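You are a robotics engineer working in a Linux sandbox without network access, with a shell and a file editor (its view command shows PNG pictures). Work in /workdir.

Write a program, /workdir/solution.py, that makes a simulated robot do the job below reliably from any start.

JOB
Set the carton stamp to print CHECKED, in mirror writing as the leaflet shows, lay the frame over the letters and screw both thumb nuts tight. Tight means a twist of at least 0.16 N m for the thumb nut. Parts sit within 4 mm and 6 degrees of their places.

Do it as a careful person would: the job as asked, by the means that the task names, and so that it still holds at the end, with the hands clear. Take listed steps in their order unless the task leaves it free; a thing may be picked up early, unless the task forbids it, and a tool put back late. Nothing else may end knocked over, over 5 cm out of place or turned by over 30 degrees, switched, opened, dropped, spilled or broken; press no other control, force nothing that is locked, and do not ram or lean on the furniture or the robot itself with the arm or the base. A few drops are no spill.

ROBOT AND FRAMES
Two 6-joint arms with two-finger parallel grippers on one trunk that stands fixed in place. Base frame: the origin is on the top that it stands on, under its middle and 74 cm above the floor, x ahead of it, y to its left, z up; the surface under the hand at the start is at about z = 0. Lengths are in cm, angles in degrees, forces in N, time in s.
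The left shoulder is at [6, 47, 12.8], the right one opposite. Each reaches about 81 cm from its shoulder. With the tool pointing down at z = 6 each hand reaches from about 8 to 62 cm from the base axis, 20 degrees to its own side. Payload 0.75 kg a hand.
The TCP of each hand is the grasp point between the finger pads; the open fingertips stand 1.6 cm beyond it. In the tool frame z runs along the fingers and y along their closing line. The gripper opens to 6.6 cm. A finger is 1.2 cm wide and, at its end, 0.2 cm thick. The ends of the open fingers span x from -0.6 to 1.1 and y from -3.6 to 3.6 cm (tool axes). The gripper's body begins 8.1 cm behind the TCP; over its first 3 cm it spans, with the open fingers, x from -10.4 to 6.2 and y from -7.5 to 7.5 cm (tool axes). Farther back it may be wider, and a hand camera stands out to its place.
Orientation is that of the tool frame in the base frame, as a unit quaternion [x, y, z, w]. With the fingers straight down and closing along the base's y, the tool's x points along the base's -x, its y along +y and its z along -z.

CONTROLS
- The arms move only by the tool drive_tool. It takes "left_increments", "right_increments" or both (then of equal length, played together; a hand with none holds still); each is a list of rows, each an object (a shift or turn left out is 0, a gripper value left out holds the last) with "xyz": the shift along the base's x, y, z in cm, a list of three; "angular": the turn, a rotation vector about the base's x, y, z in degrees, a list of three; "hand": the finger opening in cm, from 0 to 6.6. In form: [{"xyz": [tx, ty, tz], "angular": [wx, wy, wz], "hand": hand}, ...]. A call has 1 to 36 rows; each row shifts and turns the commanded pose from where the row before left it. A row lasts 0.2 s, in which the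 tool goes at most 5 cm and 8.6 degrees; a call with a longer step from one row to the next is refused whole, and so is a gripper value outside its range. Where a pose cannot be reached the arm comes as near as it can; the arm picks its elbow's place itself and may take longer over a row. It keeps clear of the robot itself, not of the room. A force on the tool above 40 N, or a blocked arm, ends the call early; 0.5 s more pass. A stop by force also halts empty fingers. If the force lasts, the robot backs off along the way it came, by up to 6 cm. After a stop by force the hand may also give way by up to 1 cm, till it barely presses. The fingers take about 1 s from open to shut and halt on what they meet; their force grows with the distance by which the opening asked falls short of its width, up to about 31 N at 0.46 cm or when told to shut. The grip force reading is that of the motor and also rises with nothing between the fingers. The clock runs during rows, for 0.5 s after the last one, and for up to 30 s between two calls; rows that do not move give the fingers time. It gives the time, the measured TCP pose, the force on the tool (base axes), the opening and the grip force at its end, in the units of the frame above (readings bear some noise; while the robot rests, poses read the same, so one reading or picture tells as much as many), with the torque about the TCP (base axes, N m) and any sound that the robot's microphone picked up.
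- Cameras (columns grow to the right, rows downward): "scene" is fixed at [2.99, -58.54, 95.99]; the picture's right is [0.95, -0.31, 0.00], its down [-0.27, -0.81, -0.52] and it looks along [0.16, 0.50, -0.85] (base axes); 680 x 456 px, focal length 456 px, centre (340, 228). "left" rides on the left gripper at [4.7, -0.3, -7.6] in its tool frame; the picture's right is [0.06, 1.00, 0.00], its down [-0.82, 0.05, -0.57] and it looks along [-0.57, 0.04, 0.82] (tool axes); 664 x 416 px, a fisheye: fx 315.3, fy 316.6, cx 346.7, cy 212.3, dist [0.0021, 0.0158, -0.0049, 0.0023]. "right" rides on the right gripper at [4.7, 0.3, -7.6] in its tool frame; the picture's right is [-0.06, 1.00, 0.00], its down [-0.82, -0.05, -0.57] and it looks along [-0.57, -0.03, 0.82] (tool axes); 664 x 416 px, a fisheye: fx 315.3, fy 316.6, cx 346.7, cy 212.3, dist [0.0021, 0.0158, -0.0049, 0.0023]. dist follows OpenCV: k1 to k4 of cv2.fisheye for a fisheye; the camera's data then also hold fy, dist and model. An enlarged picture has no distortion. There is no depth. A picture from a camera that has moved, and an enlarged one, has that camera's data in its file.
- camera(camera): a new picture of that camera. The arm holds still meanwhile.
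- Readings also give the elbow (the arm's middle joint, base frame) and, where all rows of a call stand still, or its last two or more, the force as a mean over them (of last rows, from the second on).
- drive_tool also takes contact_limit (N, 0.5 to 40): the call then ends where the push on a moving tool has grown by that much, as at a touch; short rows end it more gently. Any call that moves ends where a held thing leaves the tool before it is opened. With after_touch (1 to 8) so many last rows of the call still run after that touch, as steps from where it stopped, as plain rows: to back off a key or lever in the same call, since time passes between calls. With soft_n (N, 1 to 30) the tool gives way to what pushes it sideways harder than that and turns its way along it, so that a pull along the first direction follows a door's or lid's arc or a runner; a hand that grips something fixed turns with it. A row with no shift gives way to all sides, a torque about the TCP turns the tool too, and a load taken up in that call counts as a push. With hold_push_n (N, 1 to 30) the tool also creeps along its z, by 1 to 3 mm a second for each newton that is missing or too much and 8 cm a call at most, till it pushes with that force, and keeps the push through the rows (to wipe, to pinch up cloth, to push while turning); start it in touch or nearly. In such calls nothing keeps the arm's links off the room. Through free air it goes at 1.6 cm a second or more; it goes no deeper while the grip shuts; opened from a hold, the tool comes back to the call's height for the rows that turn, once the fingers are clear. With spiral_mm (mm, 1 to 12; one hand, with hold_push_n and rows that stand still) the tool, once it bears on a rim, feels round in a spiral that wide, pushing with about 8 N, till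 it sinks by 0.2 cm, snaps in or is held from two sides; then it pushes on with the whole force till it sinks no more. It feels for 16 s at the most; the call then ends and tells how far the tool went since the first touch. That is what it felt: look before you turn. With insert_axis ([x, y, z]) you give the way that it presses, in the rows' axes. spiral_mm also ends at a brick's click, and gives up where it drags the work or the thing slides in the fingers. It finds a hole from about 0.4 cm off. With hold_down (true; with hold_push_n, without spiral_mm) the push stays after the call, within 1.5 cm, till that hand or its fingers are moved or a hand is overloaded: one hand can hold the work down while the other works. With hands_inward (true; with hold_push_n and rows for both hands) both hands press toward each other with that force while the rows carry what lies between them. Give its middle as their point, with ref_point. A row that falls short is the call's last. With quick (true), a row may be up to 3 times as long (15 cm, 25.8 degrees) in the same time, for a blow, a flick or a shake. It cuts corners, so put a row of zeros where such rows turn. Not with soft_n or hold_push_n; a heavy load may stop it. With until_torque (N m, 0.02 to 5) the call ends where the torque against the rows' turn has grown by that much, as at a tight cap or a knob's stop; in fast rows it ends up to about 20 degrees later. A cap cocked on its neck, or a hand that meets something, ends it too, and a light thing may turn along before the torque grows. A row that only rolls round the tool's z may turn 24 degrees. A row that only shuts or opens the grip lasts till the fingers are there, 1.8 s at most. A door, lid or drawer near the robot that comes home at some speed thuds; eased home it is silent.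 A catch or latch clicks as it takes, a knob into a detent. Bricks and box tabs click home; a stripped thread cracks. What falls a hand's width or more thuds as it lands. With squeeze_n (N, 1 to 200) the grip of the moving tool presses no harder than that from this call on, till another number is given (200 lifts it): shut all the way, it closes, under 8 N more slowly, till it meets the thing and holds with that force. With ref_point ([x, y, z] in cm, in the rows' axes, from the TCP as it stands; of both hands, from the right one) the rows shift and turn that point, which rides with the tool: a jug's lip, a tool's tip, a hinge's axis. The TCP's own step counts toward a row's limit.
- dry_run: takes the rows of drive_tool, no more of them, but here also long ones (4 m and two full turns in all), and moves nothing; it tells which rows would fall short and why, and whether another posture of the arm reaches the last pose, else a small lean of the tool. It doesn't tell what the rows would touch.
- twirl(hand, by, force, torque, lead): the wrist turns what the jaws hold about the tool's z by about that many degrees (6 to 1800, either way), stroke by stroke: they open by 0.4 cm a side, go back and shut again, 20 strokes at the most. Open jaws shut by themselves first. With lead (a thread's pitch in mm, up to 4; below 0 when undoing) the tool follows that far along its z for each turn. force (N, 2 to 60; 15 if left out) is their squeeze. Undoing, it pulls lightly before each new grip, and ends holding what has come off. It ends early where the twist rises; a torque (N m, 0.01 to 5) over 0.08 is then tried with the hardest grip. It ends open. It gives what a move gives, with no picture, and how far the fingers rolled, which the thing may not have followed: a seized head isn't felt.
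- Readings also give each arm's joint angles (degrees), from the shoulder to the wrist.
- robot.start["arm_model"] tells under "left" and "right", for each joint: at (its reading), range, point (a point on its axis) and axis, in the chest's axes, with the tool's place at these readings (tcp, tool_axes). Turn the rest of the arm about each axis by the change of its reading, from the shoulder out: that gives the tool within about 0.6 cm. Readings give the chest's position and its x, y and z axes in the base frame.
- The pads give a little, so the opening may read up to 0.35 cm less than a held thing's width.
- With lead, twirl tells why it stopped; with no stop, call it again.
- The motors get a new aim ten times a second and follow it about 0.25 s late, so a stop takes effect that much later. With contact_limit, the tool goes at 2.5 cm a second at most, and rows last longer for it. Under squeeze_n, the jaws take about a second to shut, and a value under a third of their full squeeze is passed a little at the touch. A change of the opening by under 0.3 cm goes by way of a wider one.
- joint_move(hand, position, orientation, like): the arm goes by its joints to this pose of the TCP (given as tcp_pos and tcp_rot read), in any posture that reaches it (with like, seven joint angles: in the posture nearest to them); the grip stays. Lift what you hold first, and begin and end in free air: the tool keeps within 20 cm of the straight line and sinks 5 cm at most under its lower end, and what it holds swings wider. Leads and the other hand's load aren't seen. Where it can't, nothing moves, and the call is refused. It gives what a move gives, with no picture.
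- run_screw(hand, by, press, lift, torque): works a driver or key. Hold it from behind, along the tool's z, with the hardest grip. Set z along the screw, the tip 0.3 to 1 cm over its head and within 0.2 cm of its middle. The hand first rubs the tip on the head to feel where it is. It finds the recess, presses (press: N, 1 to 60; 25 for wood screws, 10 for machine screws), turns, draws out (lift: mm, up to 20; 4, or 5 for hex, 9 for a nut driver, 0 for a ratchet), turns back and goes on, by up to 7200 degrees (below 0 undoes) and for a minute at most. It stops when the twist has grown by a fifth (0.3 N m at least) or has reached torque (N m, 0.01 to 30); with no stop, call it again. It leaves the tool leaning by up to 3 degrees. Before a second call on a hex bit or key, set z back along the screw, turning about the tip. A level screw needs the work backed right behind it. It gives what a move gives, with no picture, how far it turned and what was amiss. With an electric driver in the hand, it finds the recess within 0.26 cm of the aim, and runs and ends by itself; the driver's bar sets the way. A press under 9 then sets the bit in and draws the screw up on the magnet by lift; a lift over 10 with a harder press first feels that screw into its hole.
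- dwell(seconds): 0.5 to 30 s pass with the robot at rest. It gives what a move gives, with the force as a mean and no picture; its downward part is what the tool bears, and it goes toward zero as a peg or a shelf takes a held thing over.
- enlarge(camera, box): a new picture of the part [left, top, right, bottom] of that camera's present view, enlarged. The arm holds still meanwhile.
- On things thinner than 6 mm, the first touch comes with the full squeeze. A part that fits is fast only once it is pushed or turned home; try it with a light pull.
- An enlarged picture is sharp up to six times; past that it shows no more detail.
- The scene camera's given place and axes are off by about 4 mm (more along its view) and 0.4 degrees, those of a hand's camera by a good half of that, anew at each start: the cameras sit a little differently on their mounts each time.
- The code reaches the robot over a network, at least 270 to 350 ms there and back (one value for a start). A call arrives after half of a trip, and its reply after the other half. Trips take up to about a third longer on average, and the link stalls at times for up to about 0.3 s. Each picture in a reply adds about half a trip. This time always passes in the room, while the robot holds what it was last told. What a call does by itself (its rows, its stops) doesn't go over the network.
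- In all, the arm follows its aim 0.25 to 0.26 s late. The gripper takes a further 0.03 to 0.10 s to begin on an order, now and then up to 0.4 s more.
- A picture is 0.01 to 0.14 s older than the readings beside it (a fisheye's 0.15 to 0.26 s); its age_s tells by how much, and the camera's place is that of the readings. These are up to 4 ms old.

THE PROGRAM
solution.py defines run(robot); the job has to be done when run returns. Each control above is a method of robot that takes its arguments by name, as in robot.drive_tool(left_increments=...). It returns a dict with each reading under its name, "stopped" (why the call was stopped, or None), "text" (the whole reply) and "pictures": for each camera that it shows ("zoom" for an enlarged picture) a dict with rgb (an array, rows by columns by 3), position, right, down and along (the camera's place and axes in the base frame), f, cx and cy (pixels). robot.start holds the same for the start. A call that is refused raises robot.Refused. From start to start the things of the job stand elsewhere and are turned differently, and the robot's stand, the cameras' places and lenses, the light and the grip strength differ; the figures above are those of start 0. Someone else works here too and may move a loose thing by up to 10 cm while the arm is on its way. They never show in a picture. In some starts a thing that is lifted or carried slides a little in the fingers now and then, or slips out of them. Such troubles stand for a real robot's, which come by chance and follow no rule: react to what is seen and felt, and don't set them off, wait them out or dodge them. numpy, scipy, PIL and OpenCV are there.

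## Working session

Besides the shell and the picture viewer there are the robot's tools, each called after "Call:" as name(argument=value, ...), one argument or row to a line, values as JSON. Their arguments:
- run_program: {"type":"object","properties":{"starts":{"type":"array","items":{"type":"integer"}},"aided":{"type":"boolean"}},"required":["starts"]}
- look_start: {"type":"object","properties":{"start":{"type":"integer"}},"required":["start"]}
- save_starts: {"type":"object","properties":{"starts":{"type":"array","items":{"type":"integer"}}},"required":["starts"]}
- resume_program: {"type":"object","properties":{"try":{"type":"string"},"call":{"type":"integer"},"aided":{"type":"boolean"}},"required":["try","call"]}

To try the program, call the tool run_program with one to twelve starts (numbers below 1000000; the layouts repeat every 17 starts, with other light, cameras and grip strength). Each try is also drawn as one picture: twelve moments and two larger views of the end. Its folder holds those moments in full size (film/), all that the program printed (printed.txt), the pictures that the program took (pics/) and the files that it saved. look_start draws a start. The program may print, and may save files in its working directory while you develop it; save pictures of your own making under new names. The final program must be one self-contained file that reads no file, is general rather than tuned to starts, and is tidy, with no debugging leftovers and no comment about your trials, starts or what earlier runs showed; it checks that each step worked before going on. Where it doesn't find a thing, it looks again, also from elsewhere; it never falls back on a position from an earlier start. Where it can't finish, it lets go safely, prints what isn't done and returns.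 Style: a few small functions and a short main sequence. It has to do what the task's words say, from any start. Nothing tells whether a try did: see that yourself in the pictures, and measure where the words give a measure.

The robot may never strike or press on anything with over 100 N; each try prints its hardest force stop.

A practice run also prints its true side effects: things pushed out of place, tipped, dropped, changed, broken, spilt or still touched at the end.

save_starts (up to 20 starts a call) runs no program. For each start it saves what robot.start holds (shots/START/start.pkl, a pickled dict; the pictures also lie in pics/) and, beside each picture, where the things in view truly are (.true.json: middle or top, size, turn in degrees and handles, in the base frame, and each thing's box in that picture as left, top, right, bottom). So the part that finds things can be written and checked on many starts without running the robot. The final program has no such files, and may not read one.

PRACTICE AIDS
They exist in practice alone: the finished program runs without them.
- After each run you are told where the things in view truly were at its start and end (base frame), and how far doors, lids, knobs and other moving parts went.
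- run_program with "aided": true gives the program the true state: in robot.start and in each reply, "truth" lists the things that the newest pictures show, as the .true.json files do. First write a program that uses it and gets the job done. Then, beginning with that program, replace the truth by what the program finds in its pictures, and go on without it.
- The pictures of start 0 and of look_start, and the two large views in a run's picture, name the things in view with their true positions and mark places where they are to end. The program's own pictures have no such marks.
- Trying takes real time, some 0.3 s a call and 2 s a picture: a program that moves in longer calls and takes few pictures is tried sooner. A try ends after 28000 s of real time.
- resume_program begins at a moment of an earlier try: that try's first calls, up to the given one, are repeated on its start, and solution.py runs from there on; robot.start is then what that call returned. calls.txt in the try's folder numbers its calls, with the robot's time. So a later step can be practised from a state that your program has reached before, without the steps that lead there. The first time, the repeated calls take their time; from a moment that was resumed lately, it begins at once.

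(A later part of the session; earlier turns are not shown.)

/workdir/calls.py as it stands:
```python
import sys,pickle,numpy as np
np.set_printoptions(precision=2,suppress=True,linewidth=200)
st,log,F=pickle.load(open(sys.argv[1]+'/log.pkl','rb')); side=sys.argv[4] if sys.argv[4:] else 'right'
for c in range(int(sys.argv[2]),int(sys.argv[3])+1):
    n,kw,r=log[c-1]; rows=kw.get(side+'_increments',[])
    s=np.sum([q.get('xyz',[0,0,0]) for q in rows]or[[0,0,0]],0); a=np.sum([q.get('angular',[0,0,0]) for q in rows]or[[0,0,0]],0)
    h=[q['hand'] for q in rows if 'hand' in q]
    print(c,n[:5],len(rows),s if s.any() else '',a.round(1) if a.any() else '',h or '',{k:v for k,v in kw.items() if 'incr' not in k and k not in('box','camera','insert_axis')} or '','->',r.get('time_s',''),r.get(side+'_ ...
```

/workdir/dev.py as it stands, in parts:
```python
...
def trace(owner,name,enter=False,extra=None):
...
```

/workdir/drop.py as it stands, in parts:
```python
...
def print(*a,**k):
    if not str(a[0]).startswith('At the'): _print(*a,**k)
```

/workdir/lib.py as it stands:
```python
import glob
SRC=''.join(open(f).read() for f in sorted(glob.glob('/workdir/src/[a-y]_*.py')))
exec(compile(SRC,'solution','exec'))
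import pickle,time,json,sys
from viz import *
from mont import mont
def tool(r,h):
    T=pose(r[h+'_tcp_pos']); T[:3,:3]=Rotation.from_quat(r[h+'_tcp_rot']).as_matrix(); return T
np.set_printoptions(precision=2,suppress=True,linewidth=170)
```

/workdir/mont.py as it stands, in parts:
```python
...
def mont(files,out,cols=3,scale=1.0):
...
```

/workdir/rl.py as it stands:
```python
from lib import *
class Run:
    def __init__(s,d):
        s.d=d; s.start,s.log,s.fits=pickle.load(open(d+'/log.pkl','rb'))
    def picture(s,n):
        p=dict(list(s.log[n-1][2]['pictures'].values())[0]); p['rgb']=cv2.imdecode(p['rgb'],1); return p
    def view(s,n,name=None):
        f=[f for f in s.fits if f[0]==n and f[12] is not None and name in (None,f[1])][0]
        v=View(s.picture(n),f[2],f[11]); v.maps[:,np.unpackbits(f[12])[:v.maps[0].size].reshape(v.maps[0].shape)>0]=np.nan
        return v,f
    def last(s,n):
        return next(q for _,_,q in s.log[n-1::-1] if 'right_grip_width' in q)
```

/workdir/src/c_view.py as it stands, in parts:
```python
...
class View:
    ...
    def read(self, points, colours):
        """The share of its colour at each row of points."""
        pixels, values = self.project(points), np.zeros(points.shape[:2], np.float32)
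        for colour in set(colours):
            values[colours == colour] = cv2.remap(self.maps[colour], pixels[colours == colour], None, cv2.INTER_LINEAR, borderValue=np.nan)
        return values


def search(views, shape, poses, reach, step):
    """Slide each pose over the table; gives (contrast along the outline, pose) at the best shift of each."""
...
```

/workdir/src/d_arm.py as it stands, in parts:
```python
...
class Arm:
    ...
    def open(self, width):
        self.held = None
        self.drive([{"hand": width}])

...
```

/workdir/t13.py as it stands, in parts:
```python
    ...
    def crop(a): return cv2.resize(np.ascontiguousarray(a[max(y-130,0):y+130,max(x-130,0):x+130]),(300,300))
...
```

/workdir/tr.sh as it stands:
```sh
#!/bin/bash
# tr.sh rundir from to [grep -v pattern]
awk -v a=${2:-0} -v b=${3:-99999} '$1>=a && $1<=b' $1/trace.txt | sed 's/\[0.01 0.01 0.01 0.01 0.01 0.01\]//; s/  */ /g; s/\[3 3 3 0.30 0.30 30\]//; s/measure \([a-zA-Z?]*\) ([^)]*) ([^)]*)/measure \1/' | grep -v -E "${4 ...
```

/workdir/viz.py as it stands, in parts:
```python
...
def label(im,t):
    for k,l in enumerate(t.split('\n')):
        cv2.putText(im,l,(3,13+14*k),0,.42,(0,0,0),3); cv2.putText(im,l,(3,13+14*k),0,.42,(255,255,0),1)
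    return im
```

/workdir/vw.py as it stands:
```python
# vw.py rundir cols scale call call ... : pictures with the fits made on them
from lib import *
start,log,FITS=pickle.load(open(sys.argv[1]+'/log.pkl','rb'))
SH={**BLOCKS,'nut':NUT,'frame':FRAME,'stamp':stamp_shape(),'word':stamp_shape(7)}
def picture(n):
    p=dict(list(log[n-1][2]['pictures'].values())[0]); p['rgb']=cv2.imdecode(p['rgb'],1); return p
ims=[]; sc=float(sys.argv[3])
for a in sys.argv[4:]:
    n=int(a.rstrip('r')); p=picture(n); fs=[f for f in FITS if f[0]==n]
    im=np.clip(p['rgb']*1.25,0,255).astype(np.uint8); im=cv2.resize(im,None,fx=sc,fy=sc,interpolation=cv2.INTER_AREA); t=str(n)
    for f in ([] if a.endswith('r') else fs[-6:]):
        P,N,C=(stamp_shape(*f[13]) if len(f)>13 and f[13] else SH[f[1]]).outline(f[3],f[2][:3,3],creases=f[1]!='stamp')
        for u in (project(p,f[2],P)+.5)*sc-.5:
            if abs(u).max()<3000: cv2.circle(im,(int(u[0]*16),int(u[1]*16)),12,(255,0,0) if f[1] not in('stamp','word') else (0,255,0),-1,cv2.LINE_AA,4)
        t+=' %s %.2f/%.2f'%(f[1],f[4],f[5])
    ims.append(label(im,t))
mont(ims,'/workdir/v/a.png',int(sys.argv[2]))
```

```bash
cd /workdir; python3 calls.py runs/016_start32 605 627; grep -h 'roll right 288\|roll left 288' -B3 runs/016_start*/trace.txt | grep -E 'move|roll' | sed 's/  */ /g' | cut -c1-150 | awk '/move/{m=$0} /roll/{print m; print $0}' | head -40
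```

```text
605 drive 12    {'hold_push_n': 4} -> 1208.3 [25.25, -6.08, 12.12] [0.7, 0.1, 2.6] 2.34  
606 enlar 0     ->      [25.61 -3.85 20.75]
607 drive 12    {'hold_push_n': 4, 'spiral_mm': 3} -> 1220.7 [25.27, -6.12, 11.68] [-0.8, -0.3, 4.1] 2.34 stopped in row 12 (right hand): it sank and bears again, or is held from two sides; the commanded pose is now the measured one 
608 enlar 0     ->      [25.6  -3.87 20.3 ]
609 drive 1   [3.8]  -> 1223.2 [25.35, -6.06, 11.65] [0.8, 1.4, -0.1] 3.81  
610 drive 2 [0. 0. 2.]    -> 1224.6 [25.1, -6.29, 12.58] [0.1, 0.1, -2.0] 3.81  
611 drive 1   [3.8]  -> 1225.8 [25.12, -6.28, 12.7] [0.2, 0.1, -1.7] 3.81  
612 drive 36 [ 0.02  0.62 -0.14] [  0.4 -43.  261. ]   -> 1233.9 [25.29, -5.47, 13.72] [-1.5, -3.0, -1.0] 3.81  
613 drive 4 [ 0.    0.07 -0.02] [-0.  -0.4 29.5]   -> 1235.6 [25.28, -5.49, 13.72] [-1.6, -2.0, -1.5] 3.81  
614 drive 1 [-0.13 -0.1  -0.82] [1.1 1.5 0.1]  {'contact_limit': 20} -> 1236.8 [25.04, -5.29, 13.17] [0.3, 1.3, 0.7] 3.81  
615 drive 1 [ 0.11 -0.3  -0.55] [ 0.1  0.4 -0.6]   -> 1237.9 [25.3, -5.6, 12.55] [0.4, 2.4, 0.7] 3.81  
616 enlar 0     ->      [29.85 -3.47 19.68]
617 drive 1 [-0.25 -0.22 -0.43] [ 0.1  0.2 -0.2]   -> 1240.5 [25.07, -5.82, 11.65] [1.6, 3.2, 0.5] 3.81  
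618 drive 1 [-0.15  0.12  0.29] [ 0.3 -0.2 -0. ]   -> 1241.6 [25.03, -5.87, 11.66] [0.2, 0.6, -0.6] 3.81  
619 drive 1 [-0.11  0.17  0.28] [ 0.5 -0.4  0.2]   -> 1242.7 [24.94, -5.74, 11.72] [1.2, 1.6, 0.0] 3.81  
620 drive 1 [-0.02  0.04  0.22] [ 0.1 -0.2  0.2]   -> 1244.0 [24.87, -5.72, 11.74] [0.4, 0.5, -0.5] 3.81  
621 drive 1 [0.05 0.02 0.2 ] [ 0.2 -0.2 -0. ]   -> 1245.1 [24.85, -5.71, 11.87] [1.3, 1.2, -0.5] 3.81  
622 drive 1   [0] {'squeeze_n': 12} -> 1247.0 [24.92, -5.76, 11.99] [0.8, -1.2, 0.5] 2.41  
623 drive 36 [-0.   -0.   -0.08] [ -14.5   -1.4 -287.6]  {'until_torque': 0.08} -> 1255.3 [24.91, -5.27, 12.55] [1.9, 4.3, 2.3] 2.39  
624 drive 1   [3.8]  -> 1256.7 [24.84, -5.35, 12.56] [0.8, 0.9, -1.4] 3.75  
625 drive 36 [ 0.07 -0.32 -0.11] [ 20.5  -1.7 264.8]   -> 1264.8 [24.9, -5.85, 12.28] [2.2, 3.6, 0.4] 3.75  
626 drive 3 [ 0.01 -0.03 -0.01] [ 1.3 -0.1 22.1]   -> 1266.4 [24.9, -5.83, 12.26] [1.7, 2.4, 0.3] 3.75  
627 drive 1 [0.01 0.13 0.18] [1.9 0.4 0.2]   -> 1267.5 [24.74, -5.72, 12.4] [1.5, 3.7, 0.7] 3.75  
 461 817.5 move right (20.27 -20.03 12.12 y25.2 t180.0) 0.10 = None n5 miss [-0.04 0.01 -0.07 -0.17 0.27 -0.01] F [-1.2, -1.9, -0.1]
 463 827.5 roll right 288 8 0.10 = None tool (20.32 -19.84 12.05 y97.5 t178.3) j6 143 w 2.43 twist 0.04 F [-1.0, -1.1, 2.7]
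 470 842.4 move right (20.29 -19.94 12.09 y25.2 t180.0) 0.10 = None n2 miss [ 0.02 0.01 -0.12 -0.31 0.33 0.14] F [-1.1, -1.1, 1.0]
 472 853.8 roll right 288 8 0.10 = None tool (20.26 -19.93 12.05 y98.1 t178.4) j6 143 w 2.38 twist 0.03 F [-0.8, -0.5, 3.7]
 479 869.0 move right (20.25 -19.99 12.02 y25.1 t180.0) 0.10 = None n2 miss [-0.03 0.08 0.05 -0.42 0.16 0.14] F [0.9, 2.2, 0.4]
 481 882.5 roll right 288 8 0.10 = None tool (20.26 -19.96 11.99 y96.8 t178.5) j6 144 w 2.43 twist 0.00 F [1.2, 1.3, 2.2]
 486 895.3 move right (20.27 -20.05 11.98 y25.1 t180.0) 0.10 = None n1 miss [ 0.01 0.08 -0.03 0.14 0.25 -0.34] F [2.2, 1.8, 0.3]
 488 905.9 roll right 288 8 0.10 = None tool (20.27 -19.97 12.07 y98.4 t178.4) j6 142 w 2.38 twist 0.01 F [3.1, 5.5, 1.3]
 496 922.0 move right (20.25 -20.03 11.88 y25.1 t180.0) 0.10 = None n3 miss [ 0.01 0.07 -0.04 -0.2 0.15 -0.08] F [0.0, 1.5, 0.6]
 498 934.6 roll right 288 8 0.10 = None tool (20.25 -19.93 11.84 y97.6 t179.1) j6 144 w 2.40 twist 0.02 F [2.8, 3.4, 3.2]
 505 949.3 move right (20.27 -20.03 11.82 y25.1 t180.0) 0.10 = None n2 miss [ 0.04 0.04 -0.15 -0.2 0.13 -0.11] F [0.5, 1.2, 0.9]
 507 962.7 roll right 288 8 0.10 = None tool (20.24 -19.81 11.85 y97.2 t178.9) j6 144 w 2.38 twist 0.03 F [2.1, 4.2, 1.9]
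 515 978.9 move right (20.29 -20.04 11.74 y25.1 t180.0) 0.10 = None n3 miss [-0. -0.02 -0.09 -0.32 0.06 0.16] F [0.0, -1.1, -0.1]
 517 988.6 roll right 288 8 0.10 = None tool (20.27 -19.96 11.72 y97.8 t179.1) j6 144 w 2.34 twist 0.04 F [3.1, 3.4, 0.6]
 524 1004.3 move right (20.29 -20.03 11.64 y25.1 t180.0) 0.10 = None n2 miss [-0.02 -0.03 -0.15 -0.48 0.22 0.28] F [0.1, 1.2, 0.1]
 526 1014.2 roll right 288 8 0.10 = stopped in row 27 (right hand): the torque grew by the amount asked; the commanded pose is now the measured one to
 499 875.5 move right (25.43 -19.65 12.09 y19.5 t180.0) 0.10 = None n4 miss [ 0.04 0.07 -0.06 -0.2 0.02 -0.06] F [-0.6, -2.2, -0.7]
 501 886.0 roll right 288 8 0.10 = None tool (25.60 -19.54 12.06 y91.8 t178.5) j6 143 w 2.36 twist 0.01 F [0.0, -1.5, 2.1]
 511 904.5 move right (25.50 -19.70 12.05 y19.5 t180.0) 0.10 = None n5 miss [ 0.02 -0.03 -0.01 0.3 -0.07 0.03] F [-1.1, -2.9, -0.4]
 513 916.0 roll right 288 8 0.10 = None tool (25.59 -19.53 12.00 y92.0 t177.6) j6 143 w 2.35 twist -0.00 F [-1.6, -2.0, 3.3]
 522 933.2 move right (25.49 -19.73 11.99 y19.5 t180.0) 0.10 = None n4 miss [-0.01 -0.03 -0.1 -0.03 -0.04 0.15] F [-1.8, -2.4, -1.4]
 524 945.3 roll right 288 8 0.10 = None tool (25.59 -19.75 11.98 y92.0 t178.2) j6 143 w 2.38 twist -0.01 F [-1.0, -3.6, 4.8]
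 530 959.8 move right (25.51 -19.75 11.93 y19.5 t180.0) 0.10 = None n1 miss [ 0.04 0.08 -0.15 -0.21 0.38 -0.1 ] F [2.2, 2.5, 1.0]
 532 972.7 roll right 288 8 0.10 = None tool (25.46 -19.57 12.04 y92.1 t179.0) j6 143 w 2.38 twist -0.01 F [2.2, 4.0, 0.0]
 541 990.0 move right (25.43 -19.83 11.89 y19.5 t180.0) 0.10 = None n4 miss [ 0.05 0.02 0.04 -0.07 0.25 0.38] F [0.0, 0.5, -0.4]
 543 1000.9 roll right 288 8 0.10 = None tool (25.47 -19.64 12.03 y92.1 t178.2) j6 142 w 2.38 twist 0.03 F [1.9, 0.5, 2.0]
 552 1018.1 move right (25.42 -19.82 11.80 y19.5 t180.0) 0.10 = None n4 miss [ 0. 0.1 -0.04 -0.18 0.12 0.27] F [-0.9, -1.9, 0.0]
 554 1028.7 roll right 288 8 0.10 = None tool (25.49 -19.69 11.67 y91.8 t178.7) j6 143 w 2.40 twist 0.05 F [1.1, 0.0, 4.4]
 563 1045.6 move right (25.45 -19.80 11.73 y19.5 t180.0) 0.10 = None n4 miss [-0.08 0. -0.12 0.05 0.13 0.03] F [-1.2, -2.9, -0.2]
 565 1056.2 roll right 288 8 0.10 = None tool (25.56 -19.58 11.79 y92.1 t178.4) j6 143 w 2.36 twist 0.05 F [-0.5, -1.4, 1.7]
 574 1073.2 move right (25.51 -19.76 11.60 y19.5 t180.0) 0.10 = None n4 miss [ 0.04 0.06 0.03 0.06 -0.01 0.03] F [-1.3, -2.1, -1.6]
 576 1082.0 roll right 288 8 0.10 = stopped in row 30 (right hand): the torque grew by the amount asked; the commanded pose is now the measured one to
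 626 1173.0 move right (25.52 0.11 12.13 y34.6 t180.0) 0.10 = None n6 miss [ 0.02 -0.16 -0.56 -0.7 0.31 -0.24] F [-0.4, -0.3, 0.3]
 628 1184.0 roll right 288 8 0.10 = None tool (25.51 0.26 12.27 y106.9 t178.3) j6 141 w 2.36 twist 0.02 F [0.4, 0.1, 5.9]
 639 1203.3 move right (25.49 0.11 12.14 y34.6 t180.0) 0.10 = None n6 miss [-0.06 -0.05 -0.09 -0.3 0.1 -0.01] F [0.2, -0.2, 1.0]
 641 1213.4 roll right 288 8 0.10 = None tool (25.59 0.05 11.44 y106.9 t178.4) j6 140 w 2.40 twist 0.03 F [1.3, 2.4, 5.9]
 652 1232.4 move right (25.50 0.10 12.04 y34.6 t180.0) 0.10 = None n6 miss [-0.06 -0.08 0.05 0.04 0.07 0.04] F [-0.8, -3.2, -0.7]
 654 1243.2 roll right 288 8 0.10 = None tool (25.53 0.15 11.23 y107.4 t177.5) j6 140 w 2.39 twist 0.07 F [0.8, -0.9, 3.3]
 665 1262.3 move right (25.51 0.11 12.02 y34.6 t180.0) 0.10 = None n6 miss [ 0.12 -0.08 0.07 0.06 -0.05 -0.16] F [-0.8, -2.8, 0.5]
 667 1273.2 roll right 288 8 0.10 = None tool (25.51 0.27 11.40 y106.9 t178.1) j6 141 w 2.38 twist 0.03 F [2.0, 3.4, 3.1]
```

```bash
cd /workdir; grep '! \(set_letter\|lay_frame\|screw_nut\)' runs/016_start28/trace.txt | cut -c1-120; n=$(grep '> lay_frame' runs/016_start28/trace.txt | head -1 | awk '{print $1}'); ./tr.sh runs/016_start28 $n $((n+105)) 'recognise|read_letter|measure stamp|> find|> approach|< approach|> lay_frame' 175
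```

```text
 155  284.3 ! set_letter the E is not where it was seen
 393  682.5 ! lay_frame the frame has turned too far in the fingers
 446  770.2 ! lay_frame the frame does not sit in its place
 534  909.9 ! lay_frame the stamp is not seen where it should be
 563  953.0 ! lay_frame the stamp is not seen where it should be
 592  996.7 ! lay_frame the stamp is not seen where it should be
 615 1031.6 ! lay_frame the frame does not lie in the fingers as it should
 625 1045.6 ! lay_frame the frame is not where it was seen
 306 551.5 check right C(5.36 -0.01 0.76 y-0.4 t1.3) (5.26 0.00 0.75 y0.0 t0.0) [0.60 0.25 0.27 7.50 7.50 5] = None #306 sh0.92 miss [-0. -0.03 -0. -0.1 2.72 0.15]
 306 551.5 < set_letter = None 
 306 551.5 < find = frame(37.58 -31.68 1.21 y120.0 t0.9) 
 311 560.6 move right (37.33 -31.50 9.71 y-60.0 t179.1) 0.80 = None n2 miss [ 0.1 0.02 0.06 -0.21 0.04 -0.11] F [0.2, -0.3, 1.7]
 312 560.6 measure frame (37.31 -31.39 1.44 y119.0 t0.0)  = (37.31 -31.37 1.44 y119.0 t0.0) #312 sh0.98 e [ 0.24 0.35 -0.09 0.35 0.24 -0.7 ]
 312 560.6 inspect right frame(37.58 -31.68 1.21 y120.0 t0.9) = None #312
 314 564.9 move right (37.17 -31.13 5.74 y-61.0 t180.0) 0.15 = None n2 miss [ 0.06 -0.04 0.01 0.34 0.14 0.06] F [0.2, 0.4, 1.8]
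 315 564.9 measure frame (37.36 -31.40 1.53 y119.0 t0.0)  = (37.37 -31.41 1.52 y119.0 t0.0) #315 sh0.98 e [ 0.25 0.32 -0.06 0.42 0.21 -0.77]
 315 564.9 inspect right frame(37.31 -31.37 1.44 y119.0 t0.0) = None #315
 321 573.2 move right (37.23 -31.16 3.02 y-61.0 t180.0) 0.10 = None n6 miss [0.03 0.07 0.01 0.17 0.07 0.05] F [1.7, 0.6, -0.9]
 322 575.1 close right = None w 5.11
 324 576.6 measure_held right = None #324 sh0.98 grip [ 0.14 0.05 1.54 0.33 -0.14 0.14]
 329 586.2 move right (30.03 0.31 14.64 y-90.1 t179.6) 0.50 = None n3 miss [ 0.02 -0.06 0.47 0.16 -0.28 -0.13] F [1.6, 4.4, -0.8]
 330 586.2 measure_held right = None #330 sh0.96 grip [ 0.28 0.04 1.54 0.05 -0.6 0.26]
 330 586.2 observe right = (0.16 -0.05 3.58 y-179.9 t0.7) [ 0.16 -0.05 3.58 -0.65 -0.98 -179.89]
 333 590.4 move right (30.01 0.45 13.63 y-90.0 t179.4) 0.30 = None n3 miss [ 0.02 0.06 -0.17 -0.2 0.17 -0.14] F [1.7, 3.6, 0.8]
 335 592.7 move right (30.01 0.45 12.93 y-90.0 t179.4) 0.09 = None n2 miss [ 0.07 -0. 0.11 -0.11 0.25 0.21] F [0.4, 1.8, 1.2]
 336 592.7 measure_held right = None #336 sh0.96 grip [ 0.29 0.04 1.54 -0.06 -0.66 0.26]
 336 592.7 observe right = (0.06 -0.16 2.16 y179.9 t0.2) [ 0.06 -0.16 2.16 0.26 0.02 179.95]
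 337 594.8 move right (30.01 0.47 12.94 y-90.0 t179.3) 0.09 = None n1 miss [ 0.07 0.01 0.17 -0.03 0.02 0.02] F [-1.1, -2.0, -2.5]
 338 594.8 measure_held right = None #338 sh0.95 grip [ 0.27 0.05 1.55 0.13 -0.62 0.25]
 338 594.8 observe right = (0.04 -0.17 2.11 y-179.9 t0.2) [ 0.04 -0.17 2.11 -0.11 0.26 -179.89]
 344 602.3 move right (30.02 0.45 12.94 y-90.0 t179.4) 0.09 = None n6 miss [-0.05 0.09 -0.03 0.19 0.05 -0. ] F [1.3, 2.3, -1.2]
 345 602.3 measure_held right = None #345 sh0.96 grip [ 0.3 0.04 1.54 -0.02 -0.79 0.27]
 345 602.3 observe right = (0.17 -0.02 2.35 y-179.9 t0.2) [ 0.17 -0.02 2.35 -0.16 -0.19 -179.92]
 350 609.5 move right (30.01 0.47 12.94 y-90.0 t179.2) 0.09 = None n5 miss [ 0.04 -0.03 -0.08 -0.34 0.05 0.01] F [-0.9, -1.5, -0.6]
 351 609.5 measure_held right = None #351 sh0.97 grip [ 0.3 0.04 1.54 -0.08 -0.78 0.25]
 351 609.5 observe right = (-0.00 -0.11 2.39 y-179.9 t0.4) [ -0. -0.11 2.39 -0.61 -0.19 -179.91]
 352 614.2 press right 4 12 = None tool (30.03 0.45 12.31 y-90.0 t179.6) F [-0.1, -0.7, 13.1] | 
 353 614.2 measure_held right = None #353 sh0.96 grip [ 0.22 0.04 1.54 -0.05 0.06 0.28]
 353 614.2 observe right = (-0.01 -0.06 1.70 y180.0 t0.4) [ -0.01 -0.06 1.7 -0.64 0.12 179.98]
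 355 617.8 move right (30.01 0.37 12.94 y-90.0 t179.9) 0.09 = None n2 miss [-0.03 -0.12 0.61 0.34 0.03 0.17] F [-0.8, -2.4, 0.8]
 356 617.8 measure_held right = None #356 sh0.96 grip [ 0.22 0.04 1.52 -0.24 0.3 0.28]
 356 617.8 observe right = (-0.05 -0.03 1.72 y180.0 t0.5) [ -0.05 -0.03 1.72 -0.73 0.34 179.99]
 357 622.6 press right 4 12 = None tool (30.04 0.50 12.34 y-90.2 t179.8) F [-1.5, -2.0, 4.7] | 
 358 622.6 measure_held right = None #358 sh0.97 grip [ 0.21 0.04 1.52 -0.28 0.64 0.28]
 358 622.6 observe right = (-0.07 -0.02 1.74 y180.0 t0.5) [ -0.07 -0.02 1.74 -0.74 0.24 179.98]
 364 630.7 move right (29.99 0.34 12.92 y-90.0 t179.3) 0.09 = None n6 miss [-0.05 0.04 0.37 0.03 0.07 -0.34] F [2.4, 3.7, -1.0]
 365 630.7 measure_held right = None #365 sh0.97 grip [ 0.19 0.04 1.52 -0.27 0.58 0.31]
 365 630.7 observe right = (-0.17 -0.00 1.89 y-179.5 t0.3) [ -0.17 -0. 1.89 0.46 0.05 -179.51]
 367 634.8 move right (29.99 0.32 12.92 y-90.0 t179.4) 0.09 = None n2 miss [ 0.05 0.05 -0.13 0.05 0.3 0.13] F [2.4, 4.5, -0.6]
 368 634.8 measure_held right = None #368 sh0.97 grip [ 0.28 0.04 1.53 -0.08 0.39 0.29]
 368 634.8 observe right = (0.23 -0.12 2.43 y180.0 t0.4) [ 0.23 -0.12 2.43 -0.13 -0.6 179.96]
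 373 641.4 move right (30.00 0.41 12.93 y-90.0 t179.6) 0.09 = None n5 miss [-0.04 -0.06 0. -0.17 -0.15 0.05] F [0.7, 1.4, 0.4]
 374 641.4 measure_held right = None #374 sh0.97 grip [ 0.29 0.04 1.53 -0.06 0.35 0.3 ]
 374 641.4 observe right = (0.03 -0.07 2.29 y180.0 t0.1) [ 0.03 -0.07 2.29 0.15 0.11 179.99]
 375 645.9 press right 4 12 = None tool (29.99 0.42 12.62 y-90.1 t179.5) F [-1.1, 0.1, 10.4] | 
 376 645.9 measure_held right = None #376 sh0.95 grip [ 0.28 0.04 1.51 0.04 -0.36 0.26]
 376 645.9 observe right = (0.05 -0.09 2.00 y-180.0 t0.8) [ 0.05 -0.09 2. -1.31 0.07 -179.96]
 377 656.1 STOPPED drive_tool stopped in row 12 (right hand): it sank and bears again, or is held from two sides; the commanded pose is now the measured one
 377 656.1 press right 4 12 = stopped in row 12 (right hand): it sank and bears again, or is held from two sides; the commanded pose is now the measured one tool (30.02 0.75 1
 378 656.1 measure_held right = None #378 sh0.91 grip [ 0.27 0.05 1.49 0.83 -3.6 0.43]
 378 656.1 observe right = (-0.33 -0.10 1.51 y-179.9 t5.2) [ -0.33 -0.1 1.51 -8.14 0.82 -179.72]
 384 664.3 move right (30.03 0.50 12.87 y-89.8 t176.3) 0.09 = None n6 miss [ 0.16 0.05 -0.27 0.18 -0.03 -0.41] F [0.3, -0.7, 0.2]
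 385 664.3 measure_held right = None #385 sh0.96 grip [ 0.28 0.04 1.5 0.97 -4.34 0.43]
 385 664.3 observe right = (0.06 -0.24 2.53 y-179.5 t0.8) [ 0.06 -0.24 2.53 -1.28 0.05 -179.52]
 388 668.7 move right (30.04 0.53 12.87 y-89.8 t175.6) 0.09 = None n3 miss [-0.03 -0.08 0.04 -0.15 -0.08 -0.09] F [-0.3, -0.5, -0.6]
 389 668.7 measure_held right = None #389 sh0.96 grip [ 0.29 0.04 1.49 0.68 -4.37 0.42]
 389 668.7 observe right = (-0.02 -0.04 2.25 y-179.9 t0.5) [ -0.02 -0.04 2.25 -0.36 -0.65 -179.9 ]
 390 673.1 press right 4 12 = None tool (30.05 0.57 12.60 y-89.7 t176.0) F [0.2, 2.0, 5.7] | 
 391 673.1 measure_held right = None #391 sh0.95 grip [ 0.29 0.04 1.49 0.46 -4.58 0.46]
 391 673.1 observe right = (0.01 -0.04 2.02 y-179.9 t0.8) [ 0.01 -0.04 2.02 -1.12 -0.66 -179.92]
 392 682.5 STOPPED drive_tool stopped in row 12 (right hand): it sank and bears again, or is held from two sides; the commanded pose is now the measured one
 392 682.5 press right 4 12 = stopped in row 12 (right hand): it sank and bears again, or is held from two sides; the commanded pose is now the measured one tool (30.08 0.93 1
 393 682.5 measure_held right = None #393 sh0.92 grip [ 0.31 0.04 1.46 1.26 -9.16 0.71]
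 393 682.5 observe right = (-0.33 -0.02 1.56 y179.8 t5.2) [ -0.33 -0.02 1.56 8.19 -0.74 179.59]
 393 682.5 ! lay_frame the frame has turned too far in the fingers
 393 682.5 > recover (0.00 0.00 0.20 y0.0 t0.0)
 393 682.5 > set_down right (0.00 0.00 0.20 y0.0 t0.0)
 399 693.1 move right (37.17 -30.91 4.12 y-60.2 t170.7) 0.30 = None n3 miss [ 0.03 -0.05 0.15 0.23 0.18 0.03] F [-1.3, -0.5, -1.6]
 400 696.8 press right 2 14 = None tool (37.44 -30.73 3.21 y-60.0 t170.7) F [-0.5, -0.1, -0.4] | 
 402 699.5 < set_down = None 
 402 699.5 < recover = None 
 402 699.5 < find = frame(37.65 -31.23 1.52 y119.0 t0.0) 
 404 702.0 move right (37.51 -30.98 9.72 y-61.0 t180.0) 0.80 = None n1 miss [ 0.02 -0.05 0.09 0.35 -0.05 0.17] F [0.6, 0.2, -2.3]
 405 702.0 measure frame (37.44 -31.10 1.47 y119.7 t0.0)  = (37.44 -31.10 1.47 y119.7 t0.0) #405 sh0.98 e [ 0.19 0.36 -0.13 0.45 0.07 -0.69]
 405 702.0 inspect right frame(37.65 -31.23 1.52 y119.0 t0.0) = None #405
 408 707.0 move right (37.30 -30.86 5.47 y-60.3 t180.0) 0.15 = None n3 miss [ 0.1 0.05 0.12 0.05 -0.25 -0.08] F [0.0, 0.6, -0.1]
 409 707.0 measure frame (37.51 -31.20 1.53 y119.5 t0.0)  = (37.52 -31.21 1.52 y119.5 t0.0) #409 sh0.98 e [ 0.22 0.35 -0.08 0.49 0.11 -0.77]
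 409 707.0 inspect right frame(37.44 -31.10 1.47 y119.7 t0.0) = None #409
 411 710.9 move right (37.38 -30.97 2.72 y-60.5 t180.0) 0.10 = None n2 miss [-0.08 -0.02 0.1 0.39 -0.02 -0.08] F [1.1, 0.8, 0.7]
```

```bash
cd /workdir; grep -h ' check ' runs/016_start28/trace.txt | sed 's/  */ /g' | cut -c1-190 | head -8; python3 vw.py runs/016_start28 3 0.6 306r 351r 353r 358r 376r 378r | tail -3
```

```text
 54 106.3 check left D(-5.43 -0.08 0.70 y-1.9 t3.3) (-5.56 0.00 0.75 y0.0 t0.0) [0.60 0.25 0.27 7.50 7.50 5] = None #54 sh0.95 miss [ 0.09 -0.04 -0.11 0.01 -0.87 -0.33]
 92 169.9 check left E(-3.68 -0.07 0.71 y0.1 t1.6) (-3.76 0.00 0.75 y0.0 t0.0) [0.60 0.25 0.27 7.50 7.50 5] = None #92 sh0.94 miss [ 0.03 -0.02 -0.05 -0.32 -0.34 -0.02]
 118 219.4 check left K(-1.90 -0.06 0.67 y-0.0 t2.8) (-2.01 0.00 0.75 y0.0 t0.0) [0.60 0.25 0.27 7.50 7.50 5] = None #118 sh0.94 miss [ 0.01 -0.02 -0.06 -0.34 0.41 0.11]
 149 273.6 check left C(-0.11 -0.05 0.64 y-0.8 t2.0) (-0.20 0.00 0.75 y0.0 t0.0) [0.60 0.25 0.27 7.50 7.50 5] = None #149 sh0.93 miss [ 0.03 -0.01 -0.05 -0.56 -0.68 0.02]
 204 368.6 check left E(1.52 -0.07 0.76 y0.0 t1.4) (1.51 0.00 0.75 y0.0 t0.0) [0.60 0.25 0.27 7.50 7.50 5] = None #204 sh0.95 miss [ 0.11 -0.01 -0.06 -0.57 -1.05 -0.31]
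 246 432.2 check left H(3.40 -0.03 0.64 y-178.9 t2.4) (3.35 0.00 0.75 y180.0 t0.0) [0.60 0.25 0.27 7.50 7.50 5] = None #246 sh0.93 miss [ 0.05 -0.03 -0.08 -0.37 -0.12 -0.16]
 306 551.5 check right C(5.36 -0.01 0.76 y-0.4 t1.3) (5.26 0.00 0.75 y0.0 t0.0) [0.60 0.25 0.27 7.50 7.50 5] = None #306 sh0.92 miss [-0. -0.03 -0. -0.1 2.72 0.15]
 446 770.2 ! check the frame does not sit in its place
```

View /workdir/v/a.png

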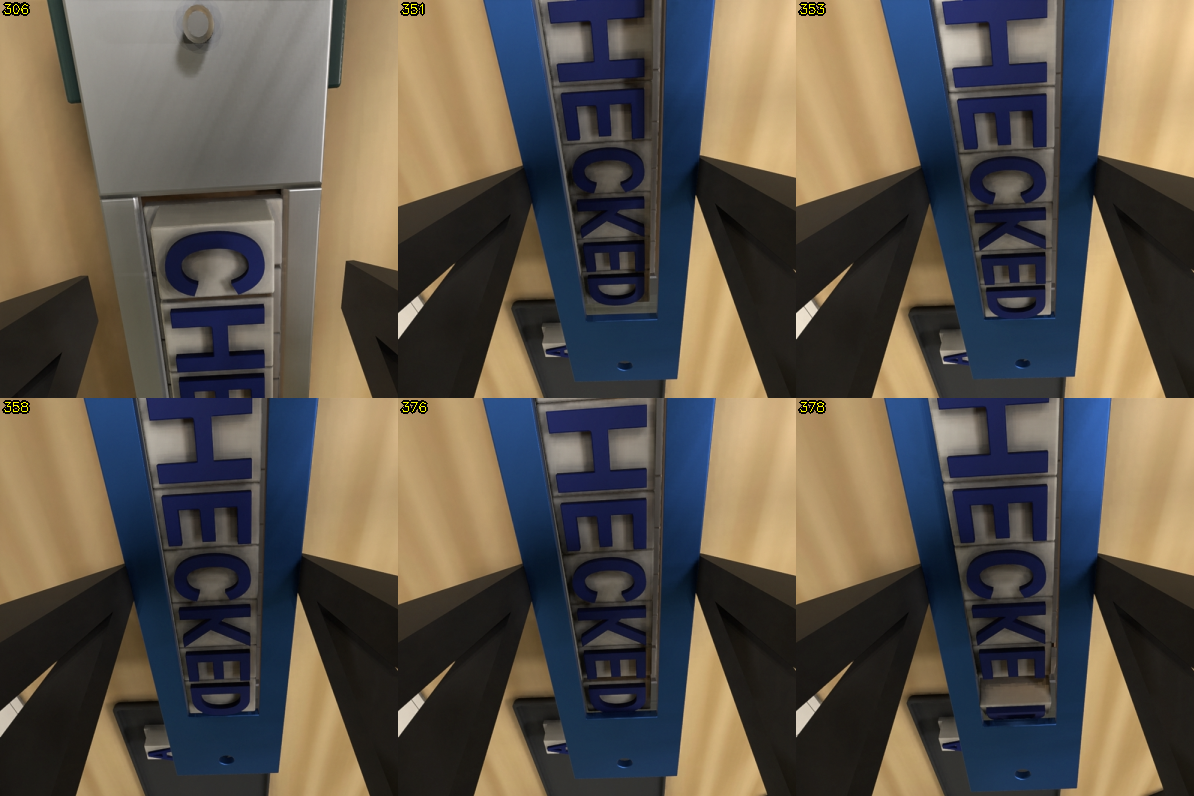

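```bash
cd /workdir; cat > ins.py <<'E'
import sys,glob,re
what=sys.argv[1]
for d in sorted(glob.glob(sys.argv[2])):
    try: L=open(d+'/trace.txt').read().split('\n')
    except: continue
    on=False; out=[]; last=None; pressed=False
    for l in L:
        if '> lay_frame' in l or '> screw_nut' in l or '> set_letter' in l:
            on=what in l
            if on: out.append('|')
        if not on: continue
        m=re.search(r'observe \w+ = \((\S+) (\S+) (\S+) y(\S+) t(\S+)\)',l)
        if m:
            x,y,z,w,t=map(float,m.groups()); w=(w+90)%180-90
            if what=='screw_nut': x=x-9.95*(1 if x>0 else -1); s='%.2f,%.2f,%.2f'%(x,y,z)
            else: s='%.2f,%.2f,%.2f,y%.1f'%(x,y,z,w)
            if pressed: out.append('>'+s)
            last=s; pressed=False
        if ' press ' in l and ' 4 12' in l: pressed=True; out.append('[%s%s]'%(last,'S' if 'stopped' in l else ''))
        m=re.search(r'check \w+ frame.*miss \[(.*)\]',l)
        if m: out.append('CHECK '+' '.join(m.group(1).split()[:2]+m.group(1).split()[5:]))
    if len(out)>1: print(d[5:].replace('start',''),' '.join(out)[:330])
E
python3 ins.py lay_frame 'runs/01[0-6]*'
```

```text
012_10 | [None] [None]
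012_16 | [None] [None] [None]
012_6 | [None]
014_17 | [None]
014_19 | [None] [None]
014_21 | [None]
014_23 | [None] [None] [None]
014_26 | [None]
014_29 | | | | | | | |
015_37 | | | | | | [None] | [None] | [None] [None] [None]
015_39 | | | | | | | |
015_41 | | | | [None] [None] [None] [None] [NoneS]
015_47 | [None] [None] [None] [None] [None] [None] [None] [None] [None] [None] [None] [None] [None] [None] [None] [None] [None] [None] [None] [None] [None] [None] [None] [None] [None] [None] [None] [None] [None] [None] [None]
016_20 | [None] [None] [None] [None]
016_22 | [None] [None] [None] [None]
016_24 | [None] [None] [None] [NoneS] | [None]
016_25 | [None]
016_27 | [None]
016_28 | [None] [None] [None] [NoneS] [None] [NoneS] | [None] [None] [None] [NoneS] | [None] [None] [None] [None] | | | |
016_32 | [None] [None] [None] [None]
```

```bash
cd /workdir; sed -i 's/observe \\w+ = /observe +\\w+ = /; s/check \\w+ frame/check +\\w+ frame/' ins.py; python3 ins.py lay_frame 'runs/01[246]*' | grep -v '29 |'
```

```text
012_10 | [0.02,0.05,2.25,y-0.1] >-0.19,0.23,1.97,y-0.2 [0.05,0.07,2.41,y0.0] >0.04,-0.10,0.59,y-0.1 CHECK 0.08 -0.06 -0.08
012_16 | [-0.05,0.06,2.34,y0.1] >-0.11,-0.00,1.19,y0.0 [-0.04,-0.11,2.29,y0.3] >-0.25,-0.04,1.20,y0.3 [-0.07,-0.02,2.25,y0.1] >0.19,-0.03,0.52,y-0.3 CHECK -0.17 -0.07 -0.14
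012_6 | [-0.05,0.03,2.23,y0.1] >-0.00,-0.02,0.42,y0.1 CHECK -0.05 0.03 -0.01
014_17 | [0.01,-0.05,2.16,y0.0] >-0.41,0.06,0.80,y-0.1 CHECK -0.23 0.03 -0.02
014_19 | [-0.00,-0.11,2.42,y0.4] >-0.24,0.11,1.65,y0.3 [0.01,-0.06,2.53,y0.3] >0.01,0.00,0.89,y0.2 CHECK -0.05 0.02 0.25
014_21 | [0.07,0.01,2.24,y0.1] >-0.03,-0.07,0.67,y-0.1 CHECK 0.03 -0.03 -0.03
014_23 | [-0.10,-0.04,2.17,y-0.1] >-0.22,0.08,1.89,y0.1 [-0.09,0.00,2.30,y0.0] >-0.20,0.01,1.63,y0.1 [-0.04,0.05,2.21,y-0.1] >0.01,0.13,0.91,y-0.3 CHECK -0.1 0.11 -0.07
014_26 | [-0.01,-0.01,2.28,y-0.3] >-0.10,0.02,0.59,y-0.2 CHECK -0.01 -0.05 -0.13
016_20 | [0.05,0.06,2.33,y-0.2] >-0.17,0.13,1.99,y-0.1 [-0.08,0.02,2.48,y-0.1] >-0.24,0.10,1.60,y-0.1 [0.06,0.08,2.39,y-0.2] >-0.04,0.04,1.07,y0.0 [-0.04,0.04,1.07,y0.0] >-0.07,-0.06,0.38,y0.1 CHECK 0. -0.05 0.02
016_22 | [-0.01,0.05,2.19,y0.0] >-0.06,0.00,1.32,y0.0 [0.02,0.11,2.36,y0.2] >-0.16,0.13,2.07,y0.1 [-0.02,0.04,2.31,y-0.1] >-0.29,0.14,1.71,y0.2 [-0.29,0.14,1.71,y0.2] >-0.34,0.04,0.73,y-0.7 CHECK -0.22 0. -0.62
016_24 | [0.12,0.00,2.16,y0.0] >-0.18,0.23,1.93,y0.0 [0.10,-0.06,2.17,y0.4] >0.07,-0.04,1.98,y0.7 [0.08,0.00,2.30,y-0.1] >-0.26,0.18,1.92,y-0.3 [-0.26,0.18,1.92,y-0.3S] >-0.52,0.08,0.28,y-0.5 | [-0.05,-0.06,2.26,y0.0] >-0.37,0.08,0.74,y0.1 CHECK -0.31 0.08 -0.21
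016_25 | [-0.08,-0.08,2.17,y-0.1] >-0.23,-0.03,0.46,y-0.3 CHECK -0.11 -0.05 -0.09
016_27 | [0.05,-0.04,2.40,y0.0] >0.05,-0.06,0.54,y0.3 CHECK -0.05 -0.04 0.23
016_28 | [-0.00,-0.11,2.39,y0.1] >-0.01,-0.06,1.70,y0.0 [-0.05,-0.03,1.72,y0.0] >-0.07,-0.02,1.74,y0.0 [0.03,-0.07,2.29,y0.0] >0.05,-0.09,2.00,y0.0 [0.05,-0.09,2.00,y0.0S] >-0.33,-0.10,1.51,y0.1 [-0.02,-0.04,2.25,y0.1] >0.01,-0.04,2.02,y0.1 [0.01,-0.04,2.02,y0.1S] >-0.33,-0.02,1.56,y-0.2 | [-0.00,-0.11,2.07,y-0.1] >-0.04,-0.03,1.89,y0.
016_32 | [-0.12,-0.02,2.29,y0.1] >-0.01,-0.14,1.64,y0.3 [-0.03,0.01,2.13,y-0.2] >-0.32,0.23,1.93,y-0.2 [-0.02,-0.03,2.31,y0.1] >0.01,0.05,1.29,y-0.1 [0.01,0.05,1.29,y-0.1] >0.19,-0.06,0.13,y-0.1 CHECK 0.06 -0.06 0.
```

```bash
cd /workdir; cat > crop.py <<'E'
# crop.py rundir cols size call:x0,y0,x1,y1 (fractions) ...
from rl import *
R=Run(sys.argv[1]); ims=[]; S=int(sys.argv[3])
for a in sys.argv[4:]:
    n,b=a.split(':'); im=R.picture(int(n))['rgb']; h,w=im.shape[:2]; b=np.array(b.split(','),float)*[w,h,w,h]; b=b.astype(int)
    c=im[b[1]:b[3],b[0]:b[2]]; c=cv2.resize(c,(S,int(S*c.shape[0]/c.shape[1])),interpolation=cv2.INTER_CUBIC)
    ims.append(label(np.uint8(255*(c/255.)**0.7),n))
mont(ims,'/workdir/v/a.png',int(sys.argv[2]))
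E
python3 crop.py runs/016_start28 4 300 351:.42,.7,.72,1 353:.42,.7,.72,1 358:.42,.7,.72,1 306:.38,0,.62,.24; python3 calls.py runs/016_start28 351 358
```

```text
351 enlar 0     ->      [29.68 -4.52 20.72]
352 drive 12    {'hold_push_n': 4} -> 614.2 [29.97, 0.09, 12.41] [-0.1, -0.7, 13.1] 5.11  
353 enlar 0     ->      [29.73 -4.61 20.01]
354 drive 1 [ 0.06 -0.02  0.6 ] [ 0.4 -0.1  0. ]   -> 616.7 [29.99, 0.12, 12.41] [1.7, 1.9, 9.0] 5.11  
355 drive 1 [0.   0.   0.25] [-0. -0. -0.]   -> 617.8 [29.99, 0.13, 12.41] [-0.8, -2.4, 0.8] 5.11  
356 enlar 0     ->      [29.74 -4.61 19.99]
357 drive 12    {'hold_push_n': 4} -> 622.6 [29.99, 0.13, 12.41] [-1.5, -2.0, 4.7] 5.11  
358 enlar 0     ->      [29.74 -4.66 19.96]
```

View /workdir/v/a.png

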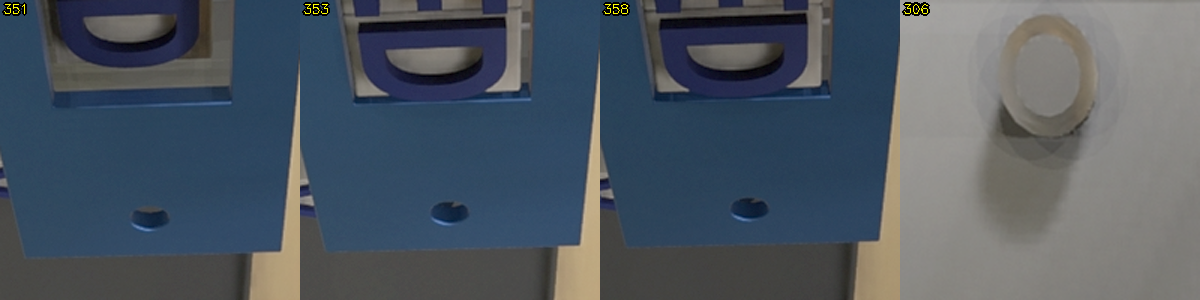

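```bash
cd /workdir; grep -E '! inspect|  inspect' runs/016_start24/trace.txt | awk '{printf "%s%s ", $1, ($3=="!"?"!":"")}'; echo; n=$(grep '! inspect' runs/016_start24/trace.txt | awk '{print $1-1}' | tr '\n' ' '); python3 vw.py runs/016_start24 5 0.36 $n | tail -3
```

```text
33! 45 48 66 69 117! 130! 142 150! 162 168 189 192 222 224 249 256 304! 317! 332! 345 348 428 431 436 460! 472 479 508! 522! 534 540 546 550 574 578 630! 644! 658! 671 674 697 703 743 745 801 808 833! 845 848 975 980 993! 1061 1064 1082 1085 
```

View /workdir/v/a.png

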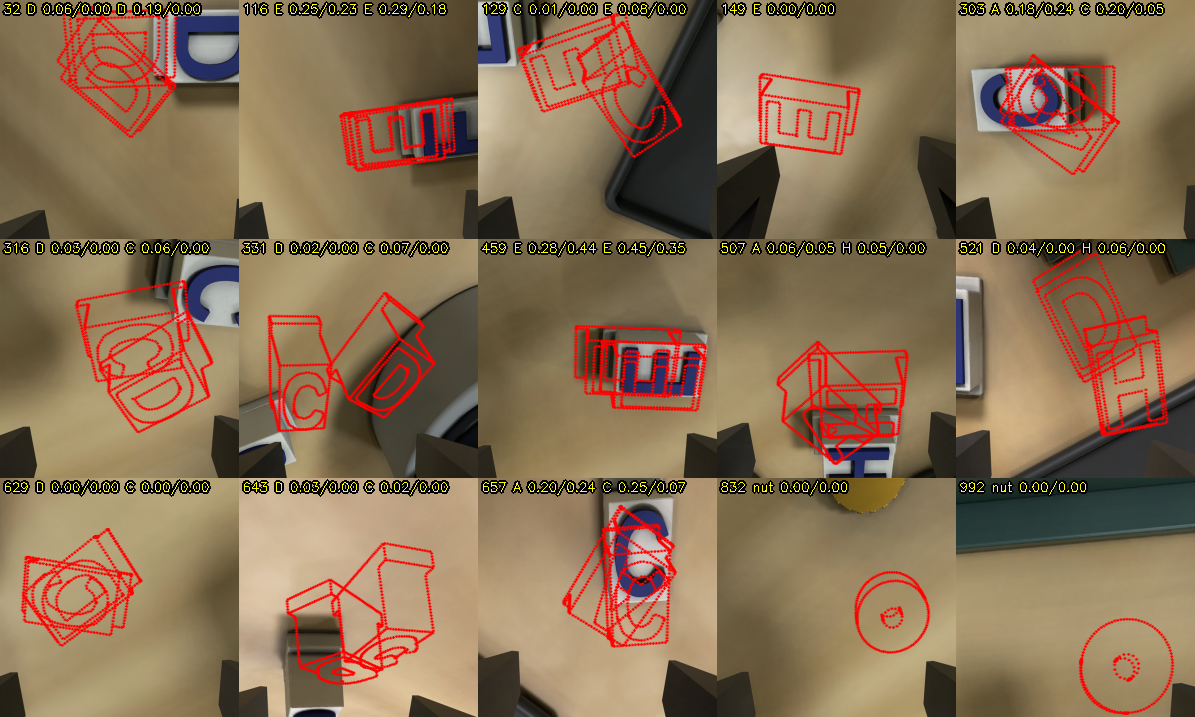

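```bash
cd /workdir; ./tr.sh runs/016_start24 0 34 'recognise|read_letter' 700 | cut -c1-900 | sed 's/\[0.02 0.02 0.02 0.10 0.10 0.10\]//' | head -24; grep 'measure stamp' runs/016_start24/trace.txt | awk 'NR%25==0' | sed 's/.*#/#/'
```

```text
 27 30.5 measure stamp (25.96 -14.23 9.10 y-95.0 t0.0)  1.50 = (25.12 -14.12 9.11 y-93.6 t0.0) #11 sh0.89 e [ 0.02 -0. -0.12 0.55 1.09 -0.18]
 27 30.5 measure stamp (25.12 -14.12 9.10 y-93.6 t0.0)  3 = (25.71 -16.41 9.10 y-100.2 t0.1) #5 sh0.57 e [-0.13 -0.09 -0.05 0.46 2.13 -7.71]
 27 30.5 measure stamp (26.10 -16.19 9.10 y-100.2 t0.0)  3 = None #3 sh0.93 e [-0.04 -0.13 -0.04 -0.35 1.76 -7.45]
 27 30.5 measure stamp (26.10 -16.19 9.10 y-100.2 t0.0)  3 = (27.18 -15.84 9.07 y-97.2 t0.2) #9 sh0.83 e [ 0.24 -0.72 -1.09 -1.54 -0.4 -4.99]
 27 30.5 measure stamp (27.33 -15.87 9.10 y-97.2 t0.0)  3 = None #7 sh0.00 e [-0.04 -0.56 -1.06 -0.35 0.19 -5.67]
 27 30.5 measure stamp (27.33 -15.87 9.10 y-97.2 t0.0)  3 = (27.12 -15.92 9.10 y-97.0 t0.0) #11 sh0.93 e [ 0.77 -0.56 -1.16 -0.89 -1.81 -4.24]
 27 30.5 measure stamp (27.13 -15.92 9.10 y-97.0 t0.0)  3 = None #17 sh0.36 e [0. 0. 0. 0. 0. 0.]
 27 30.5 measure stamp (27.13 -15.92 9.10 y-97.0 t0.0)  3 = None #19 sh0.00 e [0. 0. 0. 0. 0. 0.]
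 27 30.5 measure stamp (27.13 -15.92 9.10 y-97.0 t0.0)  3 = (26.80 -16.33 9.11 y-96.2 t0.0) #13 sh0.93 e [ 1.41 -0.33 -0.91 -0.61 -1.41 -2.81]
 27 30.5 measure stamp (26.80 -16.32 9.10 y-96.2 t0.0)  3 = None #23 sh0.27 e [0. 0. 0. 0. 0. 0.]
 27 30.5 measure stamp (26.80 -16.32 9.10 y-96.2 t0.0)  3 = None #25 sh0.38 e [0. 0. 0. 0. 0. 0.]
 27 30.5 measure stamp (26.80 -16.32 9.10 y-96.2 t0.0)  3 = None #21 sh0.00 e [0. 0. 0. 0. 0. 0.]
 27 30.5 measure stamp (26.80 -16.32 9.10 y-96.2 t0.0)  3 = None #27 sh0.00 e [0. 0. 0. 0. 0. 0.]
 27 30.5 survey [[22 6 0] [37 9 0] [45 24 0] [30 24 0] [15 22 0] [1 22 0]] = True frame(26.75 -43.01 0.80 y86.2 t1.6) C(40.33 6.67 1.15 y130.6 t2.1) H(34.20 -3.21 1.20 y140.5 t0.6) K(26.83 33.15 1.24 y-106.6 t0.4) A(28.47 6.84 1.49 y-92.4 t2.6) E(12.06 8.97 1.22 y-65.7 t0.6) E(36.54 -13.46 1.22 y59.2 t0.4) C(6.36 11.28 1.18 y-28.6 t1.4) H(30.46 -2.37 1.26 y148.3 t1.3) D(11.99 -1.63 1.21 y-137.1 t0.4) C(44.78 5.87 1.21 y131.5 t2.3) H(36.47 -4.19 1.19 y146.3 t2.1) C(6.80 2.57 1.23 y37.2 t0.9) E(18.84 6.15 1.25 y-66.9 t0.4) A(35.57 5.23 1.39 y-97.6 t0.7) A(28.34 10.64 1.27 y-96.6 t0.8) nut(17.72 -11.50 0.26 y-1.4 t0.9) nut(17.93 -40.55 0.58 y0.1 t1.9) nut(15.16 -37.99 0.36 y-0.1 t0.3) nut(12.13
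 27 30.5 > set_letter D (-5.56 0.00 0.75 y0.0 t0.0)
 27 30.5 > find D (-5.56 0.00 0.75 y0.0 t0.0)
 27 30.5 < find = D(11.99 -1.63 1.21 y-137.1 t0.4) 
 27 30.5 > approach D(11.99 -1.63 1.21 y-137.1 t0.4) (-5.56 0.00 0.75 y0.0 t0.0)
 31 69.6 move right (12.22 -1.39 9.46 y-137.1 t179.6) 0.80 = None n1 miss [-0.09 -0.5 -0.5 -0.54 -0. -0.22] F [0.0, 0.7, 1.0]
 33 69.6 ! inspect the D is not where it was seen
 33 69.6 ! approach the D is not where it was seen
 33 69.6 ! set_letter the D is not where it was seen
 33 69.6 > recover (-5.56 0.00 0.75 y0.0 t0.0)
```

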